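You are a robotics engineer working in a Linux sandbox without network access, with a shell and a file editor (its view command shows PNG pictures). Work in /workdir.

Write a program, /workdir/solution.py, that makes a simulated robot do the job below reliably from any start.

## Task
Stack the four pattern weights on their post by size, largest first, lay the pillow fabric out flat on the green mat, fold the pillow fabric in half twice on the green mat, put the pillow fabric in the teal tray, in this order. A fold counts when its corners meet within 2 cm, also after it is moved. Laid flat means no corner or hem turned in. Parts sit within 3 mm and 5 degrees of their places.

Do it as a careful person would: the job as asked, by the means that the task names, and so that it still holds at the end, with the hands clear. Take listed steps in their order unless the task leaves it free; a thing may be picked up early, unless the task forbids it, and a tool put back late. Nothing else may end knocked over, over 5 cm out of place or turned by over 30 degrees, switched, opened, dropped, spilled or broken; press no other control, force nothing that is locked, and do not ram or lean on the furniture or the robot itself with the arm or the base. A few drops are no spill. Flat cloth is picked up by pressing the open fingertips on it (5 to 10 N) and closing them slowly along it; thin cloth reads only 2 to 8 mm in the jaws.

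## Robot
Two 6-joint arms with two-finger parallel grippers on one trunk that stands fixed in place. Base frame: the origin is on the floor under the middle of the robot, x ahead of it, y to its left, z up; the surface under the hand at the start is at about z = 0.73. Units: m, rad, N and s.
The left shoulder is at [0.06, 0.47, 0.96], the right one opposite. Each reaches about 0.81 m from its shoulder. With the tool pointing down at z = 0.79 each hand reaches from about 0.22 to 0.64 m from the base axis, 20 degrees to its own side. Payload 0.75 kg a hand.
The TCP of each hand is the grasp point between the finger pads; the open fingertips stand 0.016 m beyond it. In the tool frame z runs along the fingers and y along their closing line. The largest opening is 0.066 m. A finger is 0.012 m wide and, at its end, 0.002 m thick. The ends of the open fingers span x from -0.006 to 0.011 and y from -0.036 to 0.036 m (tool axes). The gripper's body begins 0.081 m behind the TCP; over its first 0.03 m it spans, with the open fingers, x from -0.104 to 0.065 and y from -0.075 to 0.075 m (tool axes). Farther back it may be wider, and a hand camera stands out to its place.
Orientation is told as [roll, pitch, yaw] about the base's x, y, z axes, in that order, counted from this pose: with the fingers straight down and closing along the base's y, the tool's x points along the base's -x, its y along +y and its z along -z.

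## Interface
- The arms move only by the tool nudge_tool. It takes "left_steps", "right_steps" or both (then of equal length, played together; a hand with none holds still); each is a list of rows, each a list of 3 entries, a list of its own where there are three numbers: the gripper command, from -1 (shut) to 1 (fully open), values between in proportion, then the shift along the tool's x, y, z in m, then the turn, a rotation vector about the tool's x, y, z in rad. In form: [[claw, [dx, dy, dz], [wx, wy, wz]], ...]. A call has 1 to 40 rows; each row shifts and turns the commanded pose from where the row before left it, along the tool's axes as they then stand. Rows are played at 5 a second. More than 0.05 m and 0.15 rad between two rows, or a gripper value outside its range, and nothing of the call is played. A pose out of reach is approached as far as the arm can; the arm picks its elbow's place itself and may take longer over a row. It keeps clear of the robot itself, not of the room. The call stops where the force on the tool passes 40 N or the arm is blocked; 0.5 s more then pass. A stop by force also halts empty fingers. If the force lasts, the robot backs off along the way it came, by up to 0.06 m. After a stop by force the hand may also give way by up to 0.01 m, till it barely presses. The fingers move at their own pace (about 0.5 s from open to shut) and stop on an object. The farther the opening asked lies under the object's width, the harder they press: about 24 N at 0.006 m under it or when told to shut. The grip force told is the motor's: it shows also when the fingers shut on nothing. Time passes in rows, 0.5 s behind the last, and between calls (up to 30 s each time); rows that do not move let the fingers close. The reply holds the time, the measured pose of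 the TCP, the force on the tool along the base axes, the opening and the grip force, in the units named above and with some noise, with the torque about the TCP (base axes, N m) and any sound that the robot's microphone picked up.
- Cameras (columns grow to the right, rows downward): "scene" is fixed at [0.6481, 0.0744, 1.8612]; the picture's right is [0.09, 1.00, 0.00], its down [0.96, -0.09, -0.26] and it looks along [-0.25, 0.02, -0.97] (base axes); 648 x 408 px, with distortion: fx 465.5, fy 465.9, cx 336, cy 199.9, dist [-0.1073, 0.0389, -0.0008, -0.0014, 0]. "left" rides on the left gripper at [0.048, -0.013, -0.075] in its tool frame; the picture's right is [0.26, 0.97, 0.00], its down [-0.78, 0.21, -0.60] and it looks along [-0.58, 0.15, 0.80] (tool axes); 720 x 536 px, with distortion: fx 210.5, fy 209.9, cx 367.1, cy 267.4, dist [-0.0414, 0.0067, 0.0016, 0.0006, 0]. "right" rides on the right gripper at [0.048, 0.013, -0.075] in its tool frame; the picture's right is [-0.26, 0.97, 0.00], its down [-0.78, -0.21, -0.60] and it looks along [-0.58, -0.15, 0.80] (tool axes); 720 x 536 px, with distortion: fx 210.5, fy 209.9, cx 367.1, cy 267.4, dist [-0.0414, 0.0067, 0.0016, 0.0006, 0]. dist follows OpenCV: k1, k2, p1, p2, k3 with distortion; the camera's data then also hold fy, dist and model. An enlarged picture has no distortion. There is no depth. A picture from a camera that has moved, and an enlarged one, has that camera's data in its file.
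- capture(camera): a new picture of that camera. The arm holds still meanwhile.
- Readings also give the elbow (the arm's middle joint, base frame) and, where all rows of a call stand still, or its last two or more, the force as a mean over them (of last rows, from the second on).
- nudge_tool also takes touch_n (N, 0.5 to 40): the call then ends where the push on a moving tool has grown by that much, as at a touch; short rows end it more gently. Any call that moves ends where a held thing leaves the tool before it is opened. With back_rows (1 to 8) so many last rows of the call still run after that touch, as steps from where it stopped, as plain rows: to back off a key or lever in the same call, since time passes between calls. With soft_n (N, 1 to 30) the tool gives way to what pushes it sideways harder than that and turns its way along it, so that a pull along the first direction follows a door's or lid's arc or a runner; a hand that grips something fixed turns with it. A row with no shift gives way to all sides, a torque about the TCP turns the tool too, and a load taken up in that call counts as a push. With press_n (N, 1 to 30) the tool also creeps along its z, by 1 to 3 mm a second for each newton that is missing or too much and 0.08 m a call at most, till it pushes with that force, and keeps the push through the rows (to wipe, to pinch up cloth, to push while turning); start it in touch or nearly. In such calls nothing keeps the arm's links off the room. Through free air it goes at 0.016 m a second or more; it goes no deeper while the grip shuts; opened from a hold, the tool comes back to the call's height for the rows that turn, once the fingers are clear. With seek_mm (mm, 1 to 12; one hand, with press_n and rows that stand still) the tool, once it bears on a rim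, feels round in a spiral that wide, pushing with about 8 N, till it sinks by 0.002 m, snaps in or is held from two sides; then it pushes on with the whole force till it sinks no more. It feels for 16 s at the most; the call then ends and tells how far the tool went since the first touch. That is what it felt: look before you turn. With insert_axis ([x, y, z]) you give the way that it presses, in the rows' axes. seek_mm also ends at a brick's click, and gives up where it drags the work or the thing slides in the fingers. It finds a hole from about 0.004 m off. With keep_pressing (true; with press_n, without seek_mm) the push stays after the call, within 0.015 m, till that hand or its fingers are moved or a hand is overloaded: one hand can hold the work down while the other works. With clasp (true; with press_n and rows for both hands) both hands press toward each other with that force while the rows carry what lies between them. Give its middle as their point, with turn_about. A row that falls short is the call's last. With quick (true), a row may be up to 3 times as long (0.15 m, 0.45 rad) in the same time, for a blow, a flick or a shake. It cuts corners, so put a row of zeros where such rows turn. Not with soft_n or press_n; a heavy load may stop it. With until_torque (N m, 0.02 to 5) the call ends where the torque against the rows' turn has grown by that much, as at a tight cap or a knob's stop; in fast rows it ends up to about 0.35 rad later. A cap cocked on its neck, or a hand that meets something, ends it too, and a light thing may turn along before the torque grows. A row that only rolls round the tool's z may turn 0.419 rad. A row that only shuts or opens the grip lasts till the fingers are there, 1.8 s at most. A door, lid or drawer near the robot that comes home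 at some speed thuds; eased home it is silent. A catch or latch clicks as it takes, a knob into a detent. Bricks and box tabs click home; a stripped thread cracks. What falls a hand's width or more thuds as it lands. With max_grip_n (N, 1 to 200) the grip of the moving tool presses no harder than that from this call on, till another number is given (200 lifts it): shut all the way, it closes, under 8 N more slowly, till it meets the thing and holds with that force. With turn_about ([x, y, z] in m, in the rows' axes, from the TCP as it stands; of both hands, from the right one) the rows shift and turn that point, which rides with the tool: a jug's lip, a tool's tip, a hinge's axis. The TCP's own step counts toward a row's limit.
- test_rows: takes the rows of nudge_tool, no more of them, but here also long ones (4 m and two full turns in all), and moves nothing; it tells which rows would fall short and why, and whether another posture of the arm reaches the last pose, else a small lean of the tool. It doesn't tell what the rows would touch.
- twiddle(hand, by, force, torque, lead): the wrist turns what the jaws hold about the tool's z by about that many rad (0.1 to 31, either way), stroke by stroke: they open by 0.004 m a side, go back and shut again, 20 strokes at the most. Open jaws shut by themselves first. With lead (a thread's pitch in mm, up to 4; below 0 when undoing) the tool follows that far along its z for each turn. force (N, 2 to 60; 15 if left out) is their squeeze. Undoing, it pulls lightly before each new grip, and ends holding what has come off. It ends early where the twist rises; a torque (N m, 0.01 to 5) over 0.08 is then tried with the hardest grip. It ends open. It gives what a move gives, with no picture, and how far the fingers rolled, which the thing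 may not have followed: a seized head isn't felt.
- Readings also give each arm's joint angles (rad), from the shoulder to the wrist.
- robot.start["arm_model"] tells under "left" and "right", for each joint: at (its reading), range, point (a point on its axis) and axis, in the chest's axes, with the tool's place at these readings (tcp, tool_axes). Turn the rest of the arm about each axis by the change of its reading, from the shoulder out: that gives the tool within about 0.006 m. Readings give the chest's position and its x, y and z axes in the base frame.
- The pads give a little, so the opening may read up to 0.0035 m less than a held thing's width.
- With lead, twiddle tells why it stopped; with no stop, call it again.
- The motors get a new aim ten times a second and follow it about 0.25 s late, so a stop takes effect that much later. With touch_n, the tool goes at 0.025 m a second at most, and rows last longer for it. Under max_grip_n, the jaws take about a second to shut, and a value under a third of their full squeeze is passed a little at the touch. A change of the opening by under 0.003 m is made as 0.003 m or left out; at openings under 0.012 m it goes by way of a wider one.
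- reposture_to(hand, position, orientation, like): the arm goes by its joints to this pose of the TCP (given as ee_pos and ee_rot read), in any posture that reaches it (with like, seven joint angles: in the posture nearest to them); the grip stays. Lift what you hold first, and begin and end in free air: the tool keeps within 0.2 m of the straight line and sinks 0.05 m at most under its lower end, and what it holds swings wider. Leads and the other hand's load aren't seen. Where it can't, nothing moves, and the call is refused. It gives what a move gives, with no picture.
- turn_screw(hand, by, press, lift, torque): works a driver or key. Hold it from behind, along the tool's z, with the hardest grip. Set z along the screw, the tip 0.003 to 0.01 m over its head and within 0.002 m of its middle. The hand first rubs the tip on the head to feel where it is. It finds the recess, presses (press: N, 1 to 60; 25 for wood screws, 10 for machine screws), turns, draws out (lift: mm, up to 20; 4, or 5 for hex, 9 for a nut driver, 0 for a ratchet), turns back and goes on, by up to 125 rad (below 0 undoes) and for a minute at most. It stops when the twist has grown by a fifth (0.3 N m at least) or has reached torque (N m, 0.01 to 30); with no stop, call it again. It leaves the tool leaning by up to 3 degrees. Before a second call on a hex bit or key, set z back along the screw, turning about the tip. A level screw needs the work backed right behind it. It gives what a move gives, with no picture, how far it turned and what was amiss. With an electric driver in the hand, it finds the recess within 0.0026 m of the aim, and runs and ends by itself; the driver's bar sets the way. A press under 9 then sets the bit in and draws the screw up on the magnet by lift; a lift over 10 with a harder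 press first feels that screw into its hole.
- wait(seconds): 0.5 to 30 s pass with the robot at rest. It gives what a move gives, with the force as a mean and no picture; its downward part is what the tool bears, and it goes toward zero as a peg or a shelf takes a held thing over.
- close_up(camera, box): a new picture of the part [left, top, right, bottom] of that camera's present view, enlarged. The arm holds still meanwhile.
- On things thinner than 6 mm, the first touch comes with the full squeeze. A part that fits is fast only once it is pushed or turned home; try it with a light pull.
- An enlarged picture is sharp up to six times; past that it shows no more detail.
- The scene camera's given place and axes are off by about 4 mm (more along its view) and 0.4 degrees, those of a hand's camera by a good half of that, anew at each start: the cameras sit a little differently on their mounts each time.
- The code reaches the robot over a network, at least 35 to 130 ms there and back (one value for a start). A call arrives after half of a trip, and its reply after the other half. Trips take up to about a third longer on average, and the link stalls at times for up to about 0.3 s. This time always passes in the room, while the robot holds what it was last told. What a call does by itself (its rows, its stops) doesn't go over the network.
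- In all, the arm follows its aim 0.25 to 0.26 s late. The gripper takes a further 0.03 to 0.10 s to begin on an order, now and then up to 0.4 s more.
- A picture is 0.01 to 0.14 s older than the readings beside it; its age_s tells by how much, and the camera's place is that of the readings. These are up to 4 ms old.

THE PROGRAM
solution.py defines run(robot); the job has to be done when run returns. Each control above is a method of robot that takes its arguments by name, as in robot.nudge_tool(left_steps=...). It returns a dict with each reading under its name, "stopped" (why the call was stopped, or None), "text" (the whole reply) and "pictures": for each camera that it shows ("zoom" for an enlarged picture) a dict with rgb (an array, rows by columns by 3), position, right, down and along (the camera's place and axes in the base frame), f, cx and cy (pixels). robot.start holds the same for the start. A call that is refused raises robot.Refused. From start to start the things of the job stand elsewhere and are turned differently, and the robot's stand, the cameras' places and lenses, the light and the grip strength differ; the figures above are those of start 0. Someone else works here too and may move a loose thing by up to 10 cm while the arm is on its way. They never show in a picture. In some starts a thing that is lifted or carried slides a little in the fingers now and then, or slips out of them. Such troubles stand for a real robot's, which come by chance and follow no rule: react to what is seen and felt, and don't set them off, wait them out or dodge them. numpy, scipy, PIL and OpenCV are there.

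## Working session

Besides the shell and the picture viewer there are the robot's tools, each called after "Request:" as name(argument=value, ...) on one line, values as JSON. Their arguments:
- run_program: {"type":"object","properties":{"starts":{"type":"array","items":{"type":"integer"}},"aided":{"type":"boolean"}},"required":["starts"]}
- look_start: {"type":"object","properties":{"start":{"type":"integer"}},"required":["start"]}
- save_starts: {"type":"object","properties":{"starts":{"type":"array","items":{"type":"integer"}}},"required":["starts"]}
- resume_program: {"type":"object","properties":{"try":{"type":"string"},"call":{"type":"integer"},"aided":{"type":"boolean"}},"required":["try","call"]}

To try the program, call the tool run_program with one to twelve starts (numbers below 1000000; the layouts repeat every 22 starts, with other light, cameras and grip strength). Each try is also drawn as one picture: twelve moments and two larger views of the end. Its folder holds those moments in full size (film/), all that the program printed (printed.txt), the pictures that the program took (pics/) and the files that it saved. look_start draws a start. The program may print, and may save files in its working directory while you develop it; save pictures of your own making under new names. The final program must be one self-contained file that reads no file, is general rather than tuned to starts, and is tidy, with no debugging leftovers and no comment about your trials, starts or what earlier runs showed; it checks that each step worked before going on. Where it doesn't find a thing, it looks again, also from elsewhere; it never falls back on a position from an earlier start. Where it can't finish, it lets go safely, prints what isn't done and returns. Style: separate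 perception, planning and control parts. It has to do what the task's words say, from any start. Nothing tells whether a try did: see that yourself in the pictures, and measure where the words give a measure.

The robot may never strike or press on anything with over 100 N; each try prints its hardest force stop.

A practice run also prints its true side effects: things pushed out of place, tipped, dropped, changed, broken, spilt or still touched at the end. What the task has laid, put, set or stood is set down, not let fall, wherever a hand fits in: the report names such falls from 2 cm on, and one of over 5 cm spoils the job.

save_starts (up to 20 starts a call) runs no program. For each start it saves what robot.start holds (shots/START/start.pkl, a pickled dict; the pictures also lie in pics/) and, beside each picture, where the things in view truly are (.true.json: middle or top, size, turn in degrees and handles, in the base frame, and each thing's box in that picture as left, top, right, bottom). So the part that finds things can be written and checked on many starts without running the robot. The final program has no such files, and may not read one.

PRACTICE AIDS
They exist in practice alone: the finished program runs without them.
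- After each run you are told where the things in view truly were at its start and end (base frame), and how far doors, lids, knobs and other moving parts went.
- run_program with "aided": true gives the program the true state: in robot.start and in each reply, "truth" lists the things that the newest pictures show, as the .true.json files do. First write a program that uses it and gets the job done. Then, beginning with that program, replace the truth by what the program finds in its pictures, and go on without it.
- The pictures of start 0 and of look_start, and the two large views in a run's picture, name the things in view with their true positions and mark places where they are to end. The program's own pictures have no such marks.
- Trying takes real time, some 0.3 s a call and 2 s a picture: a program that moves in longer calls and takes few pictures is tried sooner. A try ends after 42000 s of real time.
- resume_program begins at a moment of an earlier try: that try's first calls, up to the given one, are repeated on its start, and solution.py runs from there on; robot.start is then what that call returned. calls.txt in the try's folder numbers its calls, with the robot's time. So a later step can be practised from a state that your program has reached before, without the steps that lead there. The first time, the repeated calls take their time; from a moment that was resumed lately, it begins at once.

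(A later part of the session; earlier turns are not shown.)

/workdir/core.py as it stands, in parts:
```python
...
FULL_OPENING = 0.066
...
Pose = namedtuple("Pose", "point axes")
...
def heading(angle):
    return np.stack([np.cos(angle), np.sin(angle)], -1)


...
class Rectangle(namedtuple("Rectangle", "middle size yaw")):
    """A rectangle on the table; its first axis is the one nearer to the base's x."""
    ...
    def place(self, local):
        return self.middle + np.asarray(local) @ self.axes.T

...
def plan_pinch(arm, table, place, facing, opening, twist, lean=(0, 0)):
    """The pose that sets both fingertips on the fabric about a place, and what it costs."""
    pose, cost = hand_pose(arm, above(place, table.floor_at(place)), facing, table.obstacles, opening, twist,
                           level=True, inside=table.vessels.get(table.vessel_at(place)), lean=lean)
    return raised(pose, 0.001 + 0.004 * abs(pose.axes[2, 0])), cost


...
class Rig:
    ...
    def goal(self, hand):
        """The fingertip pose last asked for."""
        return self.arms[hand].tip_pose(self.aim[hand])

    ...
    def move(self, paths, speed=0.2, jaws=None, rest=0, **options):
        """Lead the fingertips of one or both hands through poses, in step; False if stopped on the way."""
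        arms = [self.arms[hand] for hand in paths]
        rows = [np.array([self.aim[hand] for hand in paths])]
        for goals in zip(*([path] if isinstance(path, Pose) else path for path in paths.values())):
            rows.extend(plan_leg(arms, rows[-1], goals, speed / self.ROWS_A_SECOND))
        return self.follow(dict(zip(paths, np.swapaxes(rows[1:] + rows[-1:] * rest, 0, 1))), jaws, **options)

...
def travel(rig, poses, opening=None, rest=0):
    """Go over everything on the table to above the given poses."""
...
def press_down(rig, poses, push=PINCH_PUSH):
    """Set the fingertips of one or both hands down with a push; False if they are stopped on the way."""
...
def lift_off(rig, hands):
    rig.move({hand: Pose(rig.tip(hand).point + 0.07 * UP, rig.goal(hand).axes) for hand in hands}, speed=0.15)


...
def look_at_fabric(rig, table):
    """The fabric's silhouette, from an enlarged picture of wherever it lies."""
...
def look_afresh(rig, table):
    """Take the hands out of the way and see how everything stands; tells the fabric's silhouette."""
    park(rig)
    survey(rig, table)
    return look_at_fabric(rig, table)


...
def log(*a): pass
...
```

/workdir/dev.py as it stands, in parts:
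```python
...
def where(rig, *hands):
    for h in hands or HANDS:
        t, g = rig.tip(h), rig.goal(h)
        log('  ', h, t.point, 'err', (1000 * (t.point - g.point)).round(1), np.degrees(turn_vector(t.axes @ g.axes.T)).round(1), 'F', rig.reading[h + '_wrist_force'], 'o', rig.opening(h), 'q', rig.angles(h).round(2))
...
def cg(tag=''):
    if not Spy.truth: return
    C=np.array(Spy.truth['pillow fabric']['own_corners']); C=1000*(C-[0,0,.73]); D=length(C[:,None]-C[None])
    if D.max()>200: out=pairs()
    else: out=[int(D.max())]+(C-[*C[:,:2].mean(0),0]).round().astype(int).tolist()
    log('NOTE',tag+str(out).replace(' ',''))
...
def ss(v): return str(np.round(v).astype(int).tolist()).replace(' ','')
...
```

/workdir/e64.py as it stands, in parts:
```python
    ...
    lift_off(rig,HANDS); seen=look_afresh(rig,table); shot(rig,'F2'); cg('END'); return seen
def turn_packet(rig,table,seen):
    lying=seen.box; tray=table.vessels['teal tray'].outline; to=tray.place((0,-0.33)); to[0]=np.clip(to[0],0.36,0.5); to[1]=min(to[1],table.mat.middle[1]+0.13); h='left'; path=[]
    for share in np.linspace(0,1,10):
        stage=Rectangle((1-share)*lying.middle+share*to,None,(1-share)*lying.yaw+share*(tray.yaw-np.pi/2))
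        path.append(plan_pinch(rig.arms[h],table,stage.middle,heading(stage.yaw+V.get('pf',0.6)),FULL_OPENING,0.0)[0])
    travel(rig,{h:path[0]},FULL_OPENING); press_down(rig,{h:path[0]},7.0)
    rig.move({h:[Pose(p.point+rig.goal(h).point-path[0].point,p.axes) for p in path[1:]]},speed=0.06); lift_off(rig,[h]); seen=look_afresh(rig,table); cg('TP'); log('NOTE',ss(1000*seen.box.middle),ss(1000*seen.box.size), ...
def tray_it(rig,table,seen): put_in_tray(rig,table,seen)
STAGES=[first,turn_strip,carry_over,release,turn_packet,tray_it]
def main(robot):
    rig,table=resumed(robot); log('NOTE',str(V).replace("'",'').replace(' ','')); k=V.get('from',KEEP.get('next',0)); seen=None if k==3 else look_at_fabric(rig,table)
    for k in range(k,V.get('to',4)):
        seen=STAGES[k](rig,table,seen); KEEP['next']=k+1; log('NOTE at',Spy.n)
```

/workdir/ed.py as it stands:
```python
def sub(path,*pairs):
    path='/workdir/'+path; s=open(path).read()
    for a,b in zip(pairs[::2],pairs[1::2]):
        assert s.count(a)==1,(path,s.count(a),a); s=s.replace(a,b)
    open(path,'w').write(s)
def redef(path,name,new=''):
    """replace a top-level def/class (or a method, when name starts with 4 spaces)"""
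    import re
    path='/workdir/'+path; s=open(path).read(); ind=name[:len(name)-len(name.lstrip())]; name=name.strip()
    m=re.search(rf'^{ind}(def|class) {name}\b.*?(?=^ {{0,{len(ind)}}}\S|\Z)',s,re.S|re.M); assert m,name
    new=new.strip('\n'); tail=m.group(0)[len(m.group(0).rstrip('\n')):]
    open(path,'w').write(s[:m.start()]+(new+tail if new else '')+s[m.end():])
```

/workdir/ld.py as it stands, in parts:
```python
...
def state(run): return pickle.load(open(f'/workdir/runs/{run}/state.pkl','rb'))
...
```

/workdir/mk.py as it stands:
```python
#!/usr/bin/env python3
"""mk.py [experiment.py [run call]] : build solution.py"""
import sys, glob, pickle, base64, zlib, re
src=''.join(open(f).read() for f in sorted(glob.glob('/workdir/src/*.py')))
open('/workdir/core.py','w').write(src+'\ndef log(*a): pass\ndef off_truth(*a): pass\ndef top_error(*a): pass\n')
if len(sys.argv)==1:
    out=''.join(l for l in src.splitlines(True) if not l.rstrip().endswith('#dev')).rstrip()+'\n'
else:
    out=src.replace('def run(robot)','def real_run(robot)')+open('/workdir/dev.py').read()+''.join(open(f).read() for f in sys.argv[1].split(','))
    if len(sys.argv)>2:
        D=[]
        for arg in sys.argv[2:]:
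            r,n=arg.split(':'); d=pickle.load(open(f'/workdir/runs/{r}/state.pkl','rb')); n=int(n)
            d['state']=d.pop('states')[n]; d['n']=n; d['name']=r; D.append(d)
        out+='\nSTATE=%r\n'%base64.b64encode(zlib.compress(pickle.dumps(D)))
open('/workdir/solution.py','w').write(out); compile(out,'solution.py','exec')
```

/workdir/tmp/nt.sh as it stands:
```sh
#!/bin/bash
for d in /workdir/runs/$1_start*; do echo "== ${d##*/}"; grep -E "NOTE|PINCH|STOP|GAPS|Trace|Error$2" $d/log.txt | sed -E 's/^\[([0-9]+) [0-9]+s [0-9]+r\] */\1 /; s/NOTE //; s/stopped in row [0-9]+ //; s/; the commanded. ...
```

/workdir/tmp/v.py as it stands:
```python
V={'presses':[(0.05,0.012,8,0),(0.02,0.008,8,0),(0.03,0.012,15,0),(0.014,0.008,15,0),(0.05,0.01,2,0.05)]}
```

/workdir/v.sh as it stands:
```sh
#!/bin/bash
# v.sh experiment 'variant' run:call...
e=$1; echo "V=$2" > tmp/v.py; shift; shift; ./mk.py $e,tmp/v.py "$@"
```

Request:
resume_program(try="117_start7", call=203, aided=true)

```text
start 7: the program ran to its end; ended at 321 s after 39 calls; force stops 0; side effects: none; picture: runs/118_start7/film.png
truly, at the start (base frame, m): weight post middle [0.573, -0.366, 0.772], turned 131.0 degrees; large pattern weight middle [0.403, -0.447, 0.744], turned -94.0 degrees; medium pattern weight middle [0.324, -0.37, 0.744], turned 111.0 degrees; small pattern weight middle [0.325, -0.443, 0.744], turned 1.0 degrees; tiny pattern weight middle [0.408, -0.371, 0.744], turned -94.0 degrees; pillow fabric middle [0.65, 0.318, 0.753], its own corners [[0.746, 0.395, 0.745], [0.574, 0.422, 0.739], [0.54, 0.251, 0.739], [0.741, 0.222, 0.747]], 27% lying open; green mat top [0.475, -0.025, 0.73], turned 90.0 degrees; fabric tray top [0.394, 0.366, 0.734],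 turned -94.0 degrees; pattern weight tray middle [0.358, -0.414, 0.736], turned -94.0 degrees; teal tray middle [0.394, 0.366, 0.75], turned -94.0 degrees; remnant basket middle [0.65, 0.315, 0.76], turned -100.0 degrees
truly, at the end (base frame, m): weight post middle [0.573, -0.366, 0.772], turned 131.0 degrees; large pattern weight middle [0.403, -0.447, 0.744], turned -94.0 degrees; small pattern weight middle [0.325, -0.443, 0.744], turned 1.0 degrees; tiny pattern weight middle [0.408, -0.371, 0.744], turned -94.0 degrees; pillow fabric middle [0.455, -0.031, 0.735], its own corners [[0.572, -0.074, 0.744], [0.565, -0.075, 0.731], [0.576, -0.076, 0.732], [0.58, -0.07, 0.732]], 28% lying open; green mat top [0.475, -0.025, 0.73], turned 90.0 degrees; fabric tray top [0.394, 0.366, 0.734], turned -94.0 degrees; pattern weight tray middle [0.358, -0.414, 0.736], turned -94.0 degrees; teal tray middle [0.394, 0.366, 0.75], turned -94.0 degrees; remnant basket middle [0.65, 0.315, 0.76], turned -100.0 degrees
```

```bash
cd /workdir; bash tmp/nt.sh 118; H=1 python3 tmp/hv.py 118 4 7:204-300
```

```text
== 118_start7
205 {presses:[(0.05,0.012,8,0),(0.02,0.008,8,0),(0.03,0.012,15,0),(0.014,0.008,15,0),(0.05,0.01,2,0.05)]}|210 0 [11,-4,0] [16,1,0] [0,-1,20]|214 p [11,-3,1] [15,2,0] [0,1,20]|216 (0.05, 0.012, 8, 0) [11,-3,0] [15,2,0] [1,0,18]|220 p [11,-3,0] [16,2,2] [7,-2,11]|222 (0.02, 0.008, 8, 0) [11,-4,0] [16,1,0] [4,-2,15]|226 p [12,-3,1] [16,2,2] [6,-2,13]|228 (0.03, 0.012, 15, 0) [11,-4,0] [16,1,1] [4,-2,15]|232 p [11,-3,0] [15,1,2] [10,0,2]|234 (0.014, 0.008, 15, 0) [11,-3,1] [16,2,1] [8,-1,13]|238 p [11,-3,1] [16,2,1] [7,0,14]|240 s [11,-2,1] [16,4,1] [8,0,14]|242 (0.05, 0.01, 2, 0.05) [11,-1,1] [15,5,1] [7,1,13]|
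```

View /workdir/tmp/a.png

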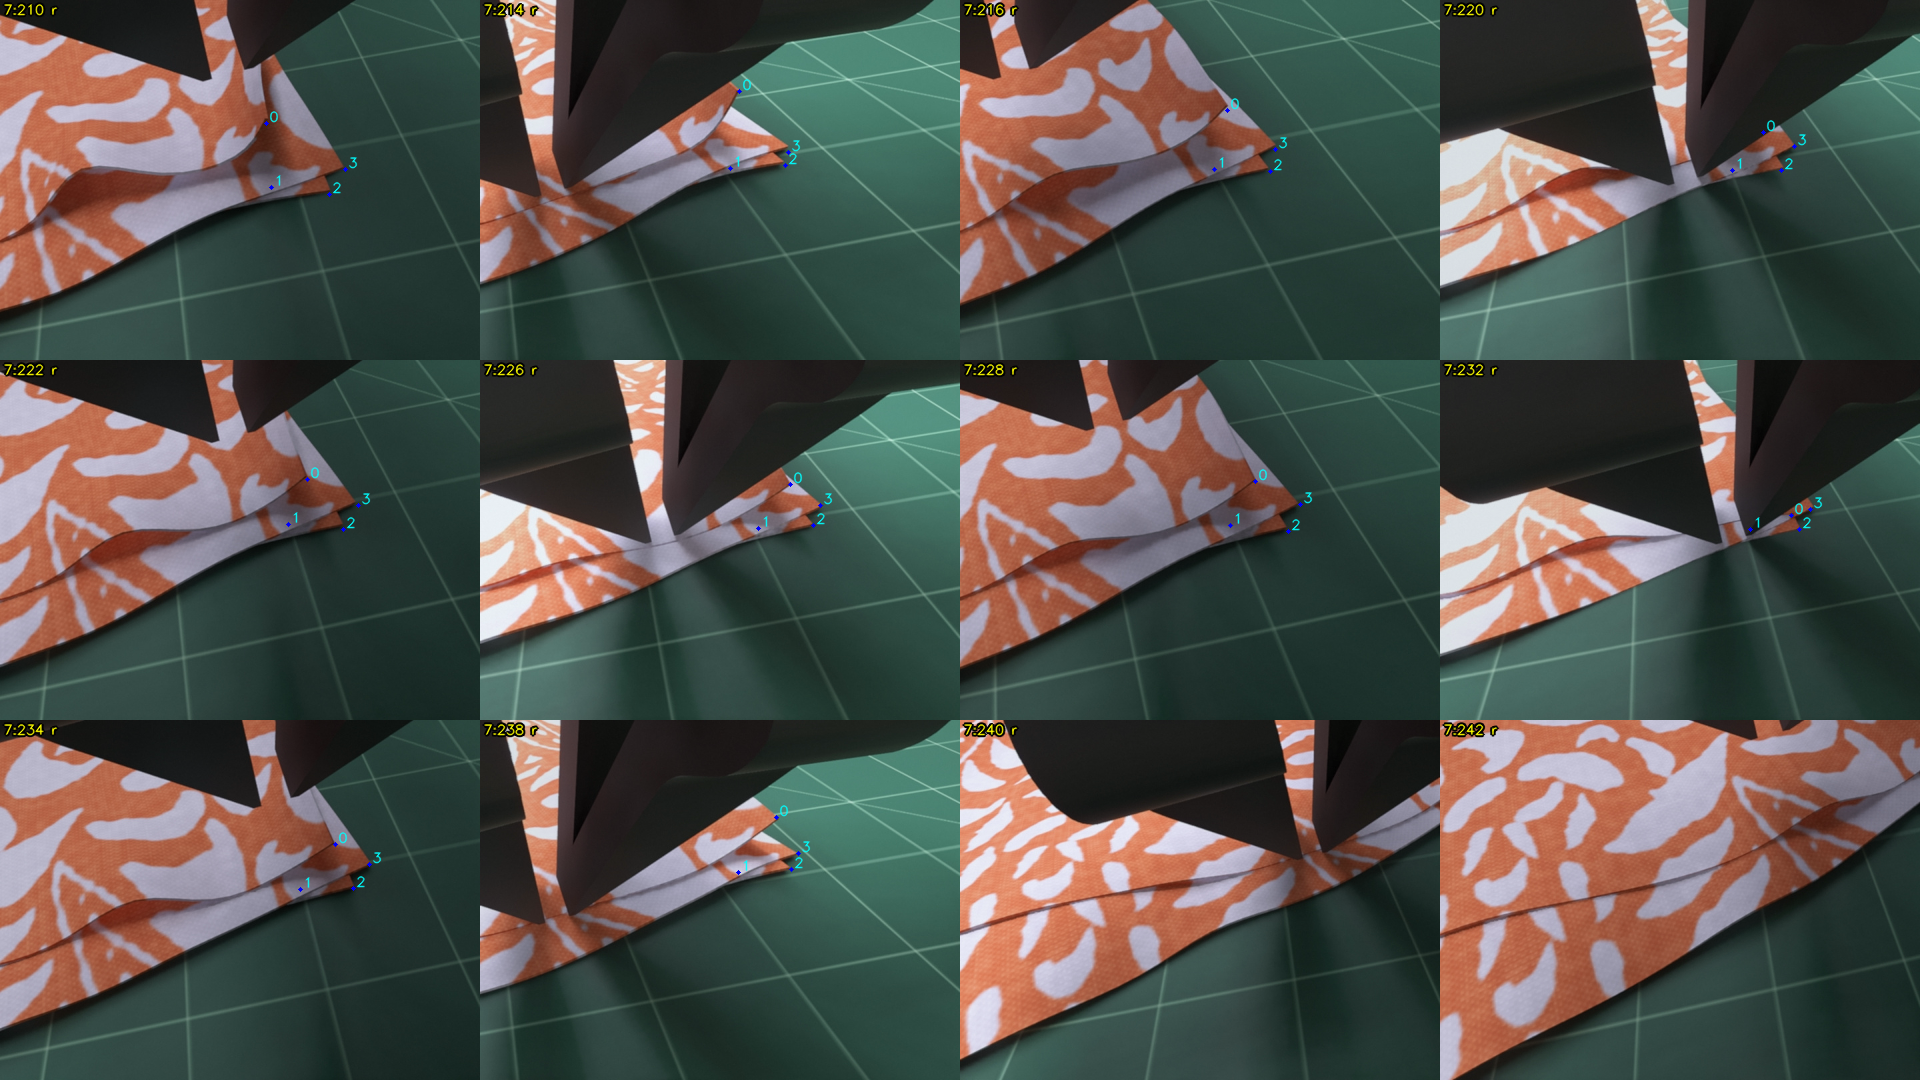

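```bash
cd /workdir; python3 - <<'E'
from ed import *
redef('e64.py','turn_packet','''def turn_packet(rig,table,seen):
    cg('P0'); lying=seen.box; tray=table.vessels['teal tray'].outline; to=tray.place((0,-0.33)); to[0]=np.clip(to[0],0.36,0.5); to[1]=min(to[1],table.mat.middle[1]+0.13); h='left'; path=[]
    for share in np.linspace(0,1,10):
        stage=Rectangle((1-share)*lying.middle+share*to,None,(1-share)*lying.yaw+share*(tray.yaw-np.pi/2))
        pose,cost=plan_pinch(rig.arms[h],table,stage.middle,heading(stage.yaw+V.get('pf',-0.2)),FULL_OPENING,0.0); path.append(pose); log('cost',cost)
    travel(rig,{h:path[0]},FULL_OPENING); press_down(rig,{h:path[0]},V.get('pp',8.0))
    rig.move({h:[Pose(p.point+rig.goal(h).point-path[0].point,p.axes) for p in path[1:]]},speed=0.03); where(rig,h); lift_off(rig,[h]); seen=look_afresh(rig,table); cg('TP'); log('NOTE',ss(1000*seen.box.middle),ss(1000*seen.box.size),round(seen.box.yaw,2)); return seen
''')
sub('e64.py',"seen=None if k==3 else look_at_fabric(rig,table)","seen=None if k==3 else look_afresh(rig,table)")
E
./v.sh e64.py "{'from':4,'to':6}" 118_start7:234
```

```text
(no output)
```

Request:
resume_program(try="118_start7", call=234, aided=true)

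```text
start 7: the program ran to its end; ended at 383 s after 39 calls; force stops 0; side effects: none; picture: runs/119_start7/film.png
truly, at the start (base frame, m): weight post middle [0.573, -0.366, 0.772], turned 131.0 degrees; large pattern weight middle [0.403, -0.447, 0.744], turned -94.0 degrees; medium pattern weight middle [0.324, -0.37, 0.744], turned 111.0 degrees; small pattern weight middle [0.325, -0.443, 0.744], turned 1.0 degrees; tiny pattern weight middle [0.408, -0.371, 0.744], turned -94.0 degrees; pillow fabric middle [0.65, 0.318, 0.753], its own corners [[0.746, 0.395, 0.745], [0.574, 0.422, 0.739], [0.54, 0.251, 0.739], [0.741, 0.222, 0.747]], 27% lying open; green mat top [0.475, -0.025, 0.73], turned 90.0 degrees; fabric tray top [0.394, 0.366, 0.734], turned -94.0 degrees; pattern weight tray middle [0.358, -0.414, 0.736], turned -94.0 degrees; teal tray middle [0.394, 0.366, 0.75], turned -94.0 degrees; remnant basket middle [0.65, 0.315, 0.76], turned -100.0 degrees
truly, at the end (base frame, m): weight post middle [0.573, -0.366, 0.772], turned 131.0 degrees; large pattern weight middle [0.403, -0.447, 0.744], turned -94.0 degrees; medium pattern weight middle [0.324, -0.37, 0.744], turned 111.0 degrees; small pattern weight middle [0.325, -0.443, 0.744], turned 1.0 degrees; tiny pattern weight middle [0.408, -0.371, 0.744], turned -94.0 degrees; pillow fabric middle [0.384, 0.32, 0.747], its own corners [[0.481, 0.315, 0.745], [0.334, 0.172, 0.731], [0.336, 0.159, 0.731], [0.477, 0.277, 0.735]], 33% lying open; green mat top [0.475, -0.025, 0.73], turned 90.0 degrees; fabric tray top [0.394, 0.366, 0.734], turned -94.0 degrees; pattern weight tray middle [0.358, -0.414, 0.736], turned -94.0 degrees; teal tray middle [0.394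, 0.366, 0.75], turned -94.0 degrees
, line 2127, in run
    try: main(spy)
         ~~~~^^^^^
  File "solution.py", line 2274, in main
    seen=STAGES[k](rig,table,seen); KEEP['next']=k+1; log('NOTE at',Spy.n)
  File "solution.py", line 2269, in tray_it
    def tray_it(rig,table,seen): put_in_tray(rig,table,seen)
                                 ~~~~~~~~~~~^^^^^^^^^^^^^^^^
  File "solution.py", line 2029, in put_in_tray
    seen = check_fold(look_afresh(rig, table), SECOND_FOLD)
  File "solution.py", line 2002, in check_fold
    raise Mishap("the fabric's corners do not meet")
<run_path>.Mishap: the fabric's corners do not meet
```

```bash
cd /workdir; bash tmp/nt.sh 119; grep -E "cost|left \[" runs/119_start7/log.txt | cut -c1-160 | head -20; R=0.17 python3 tmp/hv.py 119 4 7:204-300
```

```text
== 119_start7
236 {from:4,to:6}|240 P0[16,[-1,0,14],[-9,0,1],[2,-2,2],[7,2,2]]|250 TP[16,[-2,0,14],[-6,6,1],[0,-3,2],[8,-2,2]]|250 [347,49] [235,180] -0.48|250 at 250|256 Pl0.0025|265 Pl0.003|273 FOLD[147,143,14][141,118,4]|273 size 41.0 88.0 1.329|273 Traceback (most recent call last):|    seen=STAGES[k](rig,table,seen); KEEP['next']=k+1; log('at',Spy.n)|
[240 319s 71r] cost 0.014399999999999838
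[240 319s 71r] cost 0.0035999999999999266
[240 319s 71r] cost 3.0814879110195774e-31
[240 319s 71r] cost 3.0814879110195774e-31
[240 319s 71r] cost 3.0814879110195774e-31
[240 319s 71r] cost 3.0814879110195774e-31
[240 319s 71r] cost 3.0814879110195774e-31
[240 319s 71r] cost 3.0814879110195774e-31
[240 319s 71r] cost 3.0814879110195765e-31
[240 319s 71r] cost 3.0814879110195787e-31
[243 326s 79r]    left [ 0.4031 -0.0318  0.7348] err [ -1.  -10.1  12.6] [-1.6 -0.7  0. ] F [-5.0, 6.1, 17.6] o 0.0654 q [ 1.02  1.18  0.62  3.03 -1.32 -2.21]
[244 327s 84r]    left [ 0.4026 -0.0308  0.7358] err [-1.5 -9.1 10.3] [-1.5 -0.6  0.4] F [4.7, -7.3, 7.8] o 0.0659 q [ 1.02  1.18  0.62  3.03 -1.32 -2.21]
[245 335s 110r]    left [0.3585 0.0355 0.7382] err [ 7.1 -7.8 14.4] [-2.  -0.9  0.6] F [5.3, -6.1, 9.7] o 0.0654 q [ 1.02  0.84  1.3   3.03 -0.99 -3.03]
[253 345s 125r]    left [0.3784 0.0961 0.7372] err [ 6.5 -9.4 16.6] [-1.8 -1.3 -0.2] F [0.9, -1.2, 23.8] o 0.065 q [ 0.92  0.76  1.46  3.03 -0.96 -2.65]
[254 346s 128r]    left [0.3769 0.0985 0.7381] err [ 4.9 -6.9 11.4] [-1.6 -1.1  0.5] F [3.7, -5.0, 8.0] o 0.0657 q [ 0.92  0.76  1.47  3.02 -0.96 -2.64]
[257 356s 162r]    left [0.378  0.0968 0.735 ] err [ 2.7 -4.8  7.5] [-0.8 -0.7 -0. ] F [-0.8, 1.2, 10.2] o 0.0025 q [ 0.92  0.77  1.46  3.02 -0.96 -2.64]
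[258 357s 164r]    left [0.3766 0.0988 0.7355] err [ 1.3 -2.8  4.1] [-0.2 -0.4  0. ] F [3.4, -3.3, 3.5] o 0.0025 q [ 0.92  0.77  1.46  3.02 -0.97 -2.64]
[262 363s 180r]    left [0.3751 0.0921 0.7372] err [  3.5 -12.   16.7] [-1.7 -1.1 -0.9] F [-1.1, 0.4, 25.4] o 0.0652 q [ 0.93  0.77  1.45  3.03 -0.96 -2.66]
[263 364s 183r]    left [0.3741 0.0942 0.7379] err [ 2.5 -9.9 11.2] [-1.7 -1.1  0.1] F [4.0, -7.2, 9.7] o 0.0659 q [ 0.93  0.76  1.46  3.03 -0.96 -2.64]
```

View /workdir/tmp/a.png

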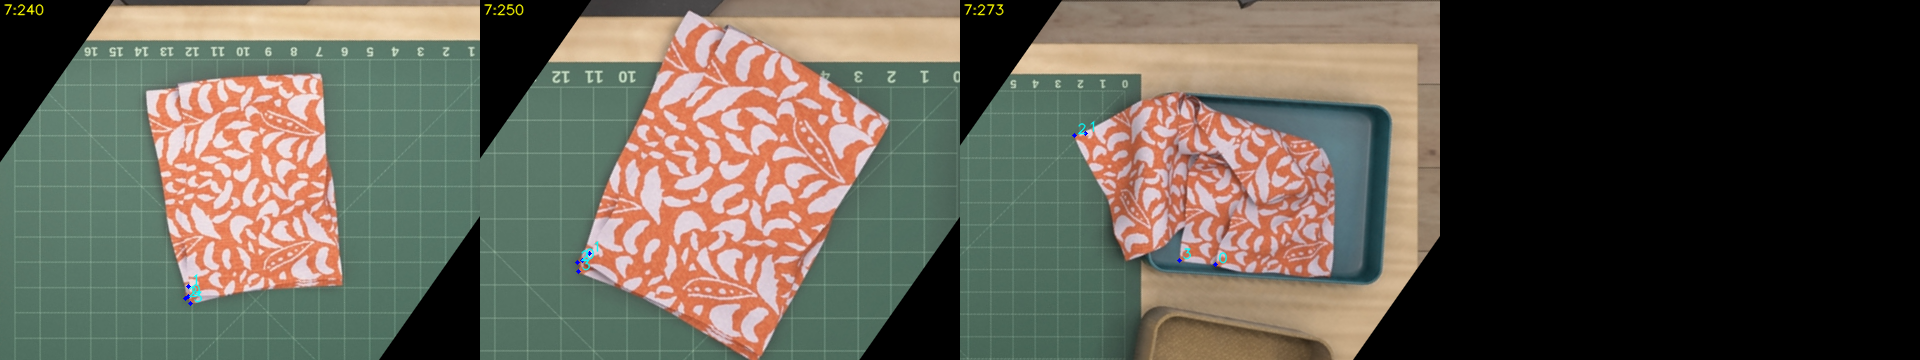

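```bash
cd /workdir; cat > tmp/q.py <<'E'
import pickle,numpy as np,sys
np.set_printoptions(precision=2,suppress=True,linewidth=200)
S=pickle.load(open(f'/workdir/runs/{sys.argv[1]}/state.pkl','rb')); a,b=map(int,sys.argv[2].split('-')); last=None
for n in sorted(S['states']):
    if a<=n<=b:
        d=pickle.loads(S['states'][n]); s=' '.join(f"{np.array(d['reading'][h+'_joint angles'])[4:]}{np.array(d['reading'][h+'_ee_pos'])}" for h in ('left','right'))
        if s!=last: print(n,s)
        last=s
E
python3 tmp/q.py 117_start7 168-203; cat src/60_calib.py; sed -n 1,119p src/15_things.py | grep -n "def \|class "
```

```text
168 [ 3.03 -1.46 -3.03][0.14 0.22 1.02] [-0.02  1.42 -0.05][ 0.17 -0.23  1.02]
171 [ 3.03 -0.77 -0.45][0.29 0.07 0.87] [ 0.36  0.56 -0.87][ 0.3  -0.08  0.87]
172 [ 3.03 -0.48 -0.43][0.29 0.07 0.76] [ 0.68  0.31 -1.22][ 0.3  -0.08  0.75]
173 [ 3.   -0.48 -0.43][0.29 0.07 0.75] [ 0.7   0.3  -1.23][ 0.3  -0.07  0.75]
174 [ 3.   -0.48 -0.42][0.29 0.07 0.75] [ 0.7   0.31 -1.23][ 0.3  -0.07  0.75]
177 [ 3.04 -0.49 -0.49][0.32 0.07 0.75] [ 0.73  0.33 -1.32][ 0.32 -0.07  0.75]
178 [ 3.04 -0.78 -0.45][0.31 0.06 0.78] [ 0.74  0.8  -1.22][ 0.33 -0.08  0.77]
181 [ 3.04 -1.35 -0.45][0.26 0.06 0.99] [ 0.52  1.2  -0.77][ 0.29 -0.07  0.99]
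184 [ 3.04 -0.94 -0.65][0.46 0.04 0.78] [ 0.69  1.06 -1.23][ 0.48 -0.1   0.77]
187 [ 3.02 -0.91 -0.64][0.47 0.04 0.76] [ 0.7   1.04 -1.25][ 0.48 -0.1   0.76]
189 [ 2.99 -0.86 -0.57][0.44 0.05 0.76] [ 0.72  0.98 -1.27][ 0.45 -0.1   0.76]
192 [ 3.   -0.92 -0.62][0.47 0.04 0.76] [ 0.69  1.04 -1.24][ 0.48 -0.1   0.76]
194 [ 3.02 -0.99 -0.68][0.5  0.04 0.76] [ 0.66  1.14 -1.2 ][ 0.51 -0.1   0.76]
197 [ 3.03 -1.12 -0.73][0.53 0.03 0.77] [ 0.62  1.25 -1.13][ 0.54 -0.11  0.75]
199 [ 3.03 -1.3  -0.77][0.52 0.03 0.83] [ 0.6   1.34 -1.07][ 0.54 -0.11  0.81]
200 [ 3.03 -1.46 -3.03][0.14 0.22 1.02] [-0.02  1.41 -0.05][ 0.17 -0.23  1.02]
# ============================================================================= job

def park(rig, hands=HANDS):
    """Take the hands up and to the sides, out of the scene camera's view of the table."""
    for _ in range(3):
        paths = {}
        for hand in hands:
            arm, now = rig.arms[hand], rig.goal(hand)
            facing = heading(-SIDE[hand] * 1.2)
            end = Pose(above(arm.shoulder[:2] + 0.27 * facing, 0.27), hand_axes(facing))
            halfway = blend(now, end, 0.3)
            paths[hand] = [Pose(np.r_[halfway.point[:2], max(halfway.point[2], TABLE_Z + 0.18)], halfway.axes), end]
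        if rig.move(paths, speed=0.23):
            return
    raise StepFailed("an arm is held up")


def calibrate(rig):
    """Find the mat, and correct the scene camera and both arms against its grid."""
    park(rig)
    where(rig)  #dev
    mat = find_mat(rig.scene_view())
    if mat is None:
        raise StepFailed("the green mat is not to be seen")
    for _ in range(3):
        view = rig.scene_view(above(mat.grown(0.02).corners))
        pose = camera_pose_on_mat(view, mat)
        if pose is not None:
            pose = match_mat_outline(view, mat, pose)
            log('scene', mat, pose.point - rig.scene.pose.point, np.degrees(turn_vector(pose.axes @ rig.scene.pose.axes.T)))  #dev
            rig.scene.pose = pose
            break
    # Forward and sideways place, height, the hand's turn away from the arm's line, and its lean.
    stations = [(0.42, 0.16, 0.26, 0.2, 0.2), (0.35, 0.13, 0.06, 0.7, 0.0), (0.45, 0.13, 0.05, 1.3, 0.3),
                (0.55, 0.15, 0.10, 0.6, 0.6), (0.58, 0.24, 0.13, -0.3, 0.25), (0.50, 0.34, 0.14, -1.1, 0.0),
                (0.36, 0.34, 0.13, -1.0, 0.0), (0.33, 0.20, 0.10, -0.4, 0.3), (0.44, 0.16, 0.05, -0.9, 0.5),
                (0.36, 0.16, 0.14, 0.0, 0.1)]
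    for x, y, height, twist, lean in stations:
        goals = {}
        for hand, arm in rig.arms.items():
            place = np.array([x, SIDE[hand] * y])
            outward = arm.outward(place)
            facing = heading(bearing(outward) + SIDE[hand] * twist)
            goals[hand] = Pose(above(place, height), hand_axes(facing, lean, outward))
        rig.move(goals, rest=1)
        for h in HANDS: log('lag', h, 1000 * (rig.angles(h) - rig.aim[h]), 1000 * rig.lead[h], rig.aim[h])  #dev
        for hand, arm in rig.arms.items():
            view = rig.hand_view(hand)
            pose = camera_pose_on_mat(view, mat, far_off=not arm.sightings)
            log(hand, pose and ((1000 * (pose.point - view.pose.point)).round(1), np.degrees(turn_vector(pose.axes @ view.pose.axes.T)).round(2)))  #dev
            if pose is not None:
                arm.calibrate(rig.angles(hand), pose)
    if min(len(arm.sightings) for arm in rig.arms.values()) < 4:
        raise StepFailed("the hands' cameras cannot make out the mat's grid")
    KEEP['mat'] = tuple(mat); KEEP['off'] = np.r_[mat.middle - Spy.truth['green mat']['top'][:2], 0] if Spy.truth else np.zeros(3)  #dev
    return mat


1:class EdgeMap(TopView):
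4:    def __init__(self, view, middle, spread, size, step, height):
13:    def match(self, outline, normals):
27:def find_disc(view, near, spread, diameters, height, step=0.001):
34:def find_rim(view, near, spread, size, height):
41:    def best_of(yaws):
49:def teal_patch(view):
57:def find_weight(view, diameter, near, spread, foot, step=0.0007):
62:def find_post(view, near, spread, step=0.0005, least_score=0.45):
75:class Table:
78:    def __init__(self, mat):
85:    def obstacles(self):
90:    def vessel_at(self, place):
93:    def floor_at(self, place):
97:    def see_post(self, view):
102:    def see_vessel(self, view, name, near, spread=0.12):
110:    def see_weight(self, view, diameter, near, spread, step=0.0007):
```

```bash
cd /workdir; python3 tmp/q.py 113_start7 134-166; python3 - <<'E'
import pickle,numpy as np,glob
for r in sorted(glob.glob('/workdir/runs/093_start*')):
    S=pickle.load(open(r+'/state.pkl','rb')); out=[]
    for h in ('left','right'):
        q=np.array([pickle.loads(S['states'][n])['reading'][h+'_joint angles'][4] for n in sorted(S['states'])]); k=np.nonzero(abs(q)>2)[0]
        out.append((len(k),int(k[0]) if len(k) else None))
    print(r[-8:],len(q),out)
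E
```

```text
135 [ 0.09  1.34 -0.07][0.15 0.2  1.02] [-0.02  1.42 -0.05][ 0.17 -0.23  1.02]
139 [ 0.1   1.15 -0.91][0.42 0.12 0.88] [-0.02  1.06 -1.01][ 0.42 -0.25  0.87]
140 [ 0.1   0.9  -0.91][0.42 0.12 0.77] [-0.02  0.8  -1.01][ 0.42 -0.25  0.77]
143 [ 0.1   0.86 -0.91][0.42 0.12 0.75] [-0.02  0.76 -1.  ][ 0.42 -0.24  0.75]
144 [ 0.1   0.85 -0.91][0.42 0.11 0.75] [-0.02  0.76 -1.  ][ 0.42 -0.24  0.75]
145 [ 0.1   0.89 -0.91][0.42 0.12 0.75] [-0.02  0.79 -1.01][ 0.42 -0.25  0.76]
146 [ 0.1   0.89 -0.91][0.42 0.12 0.76] [-0.02  0.79 -1.01][ 0.42 -0.25  0.76]
147 [-0.13  1.2  -0.98][0.59 0.12 0.91] [-0.2   1.02 -1.05][ 0.6  -0.24  0.91]
148 [-0.14  1.2  -0.98][0.6  0.12 0.91] [-0.2   1.02 -1.05][ 0.6  -0.25  0.91]
149 [-0.14  1.2  -0.98][0.6  0.12 0.91] [-0.21  1.02 -1.05][ 0.6  -0.25  0.91]
150 [ 0.1   0.73 -0.78][0.34 0.11 0.75] [-0.02  0.63 -0.9 ][ 0.35 -0.25  0.75]
151 [ 0.1   0.72 -0.75][0.33 0.11 0.75] [-0.02  0.6  -0.88][ 0.33 -0.25  0.75]
152 [ 0.1   0.86 -0.73][0.32 0.11 0.82] [-0.02  0.79 -0.89][ 0.33 -0.25  0.82]
153 [ 0.09  1.34 -0.07][0.15 0.19 1.02] [-0.02  1.42 -0.04][ 0.17 -0.23  1.02]
157 [0.09 0.75 0.78][0.41 0.07 0.88] [-0.01  0.68 -0.89][ 0.42 -0.21  0.87]
158 [0.1  0.49 0.76][0.42 0.07 0.77] [-0.    0.37 -0.9 ][ 0.42 -0.21  0.76]
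159 [0.09 0.46 0.77][0.42 0.07 0.76] [ 0.01  0.35 -0.91][ 0.42 -0.21  0.75]
160 [-0.07  0.07 -0.83][0.63 0.   0.76] [-0.01  0.57  1.08][ 0.36 -0.02  0.75]
161 [ 0.04  0.18 -0.93][0.62 0.   0.82] [-0.    0.74  1.07][ 0.36 -0.02  0.81]
162 [ 0.31 -0.12 -1.21][0.57 0.06 0.82] [0.01 0.56 1.04][ 0.32 -0.09  0.81]
163 [ 3.03 -1.46 -3.03][0.14 0.22 1.02] [-0.02  1.42 -0.05][ 0.17 -0.23  1.02]
3_start0 629 [(0, None), (0, None)]
3_start1 702 [(0, None), (0, None)]
_start10 583 [(0, None), (0, None)]
_start11 471 [(0, None), (0, None)]
3_start2 635 [(0, None), (0, None)]
3_start3 614 [(0, None), (0, None)]
3_start4 609 [(0, None), (0, None)]
3_start5 621 [(0, None), (0, None)]
3_start6 641 [(0, None), (0, None)]
3_start7 626 [(0, None), (0, None)]
3_start8 621 [(0, None), (0, None)]
3_start9 117 [(0, None), (0, None)]
```

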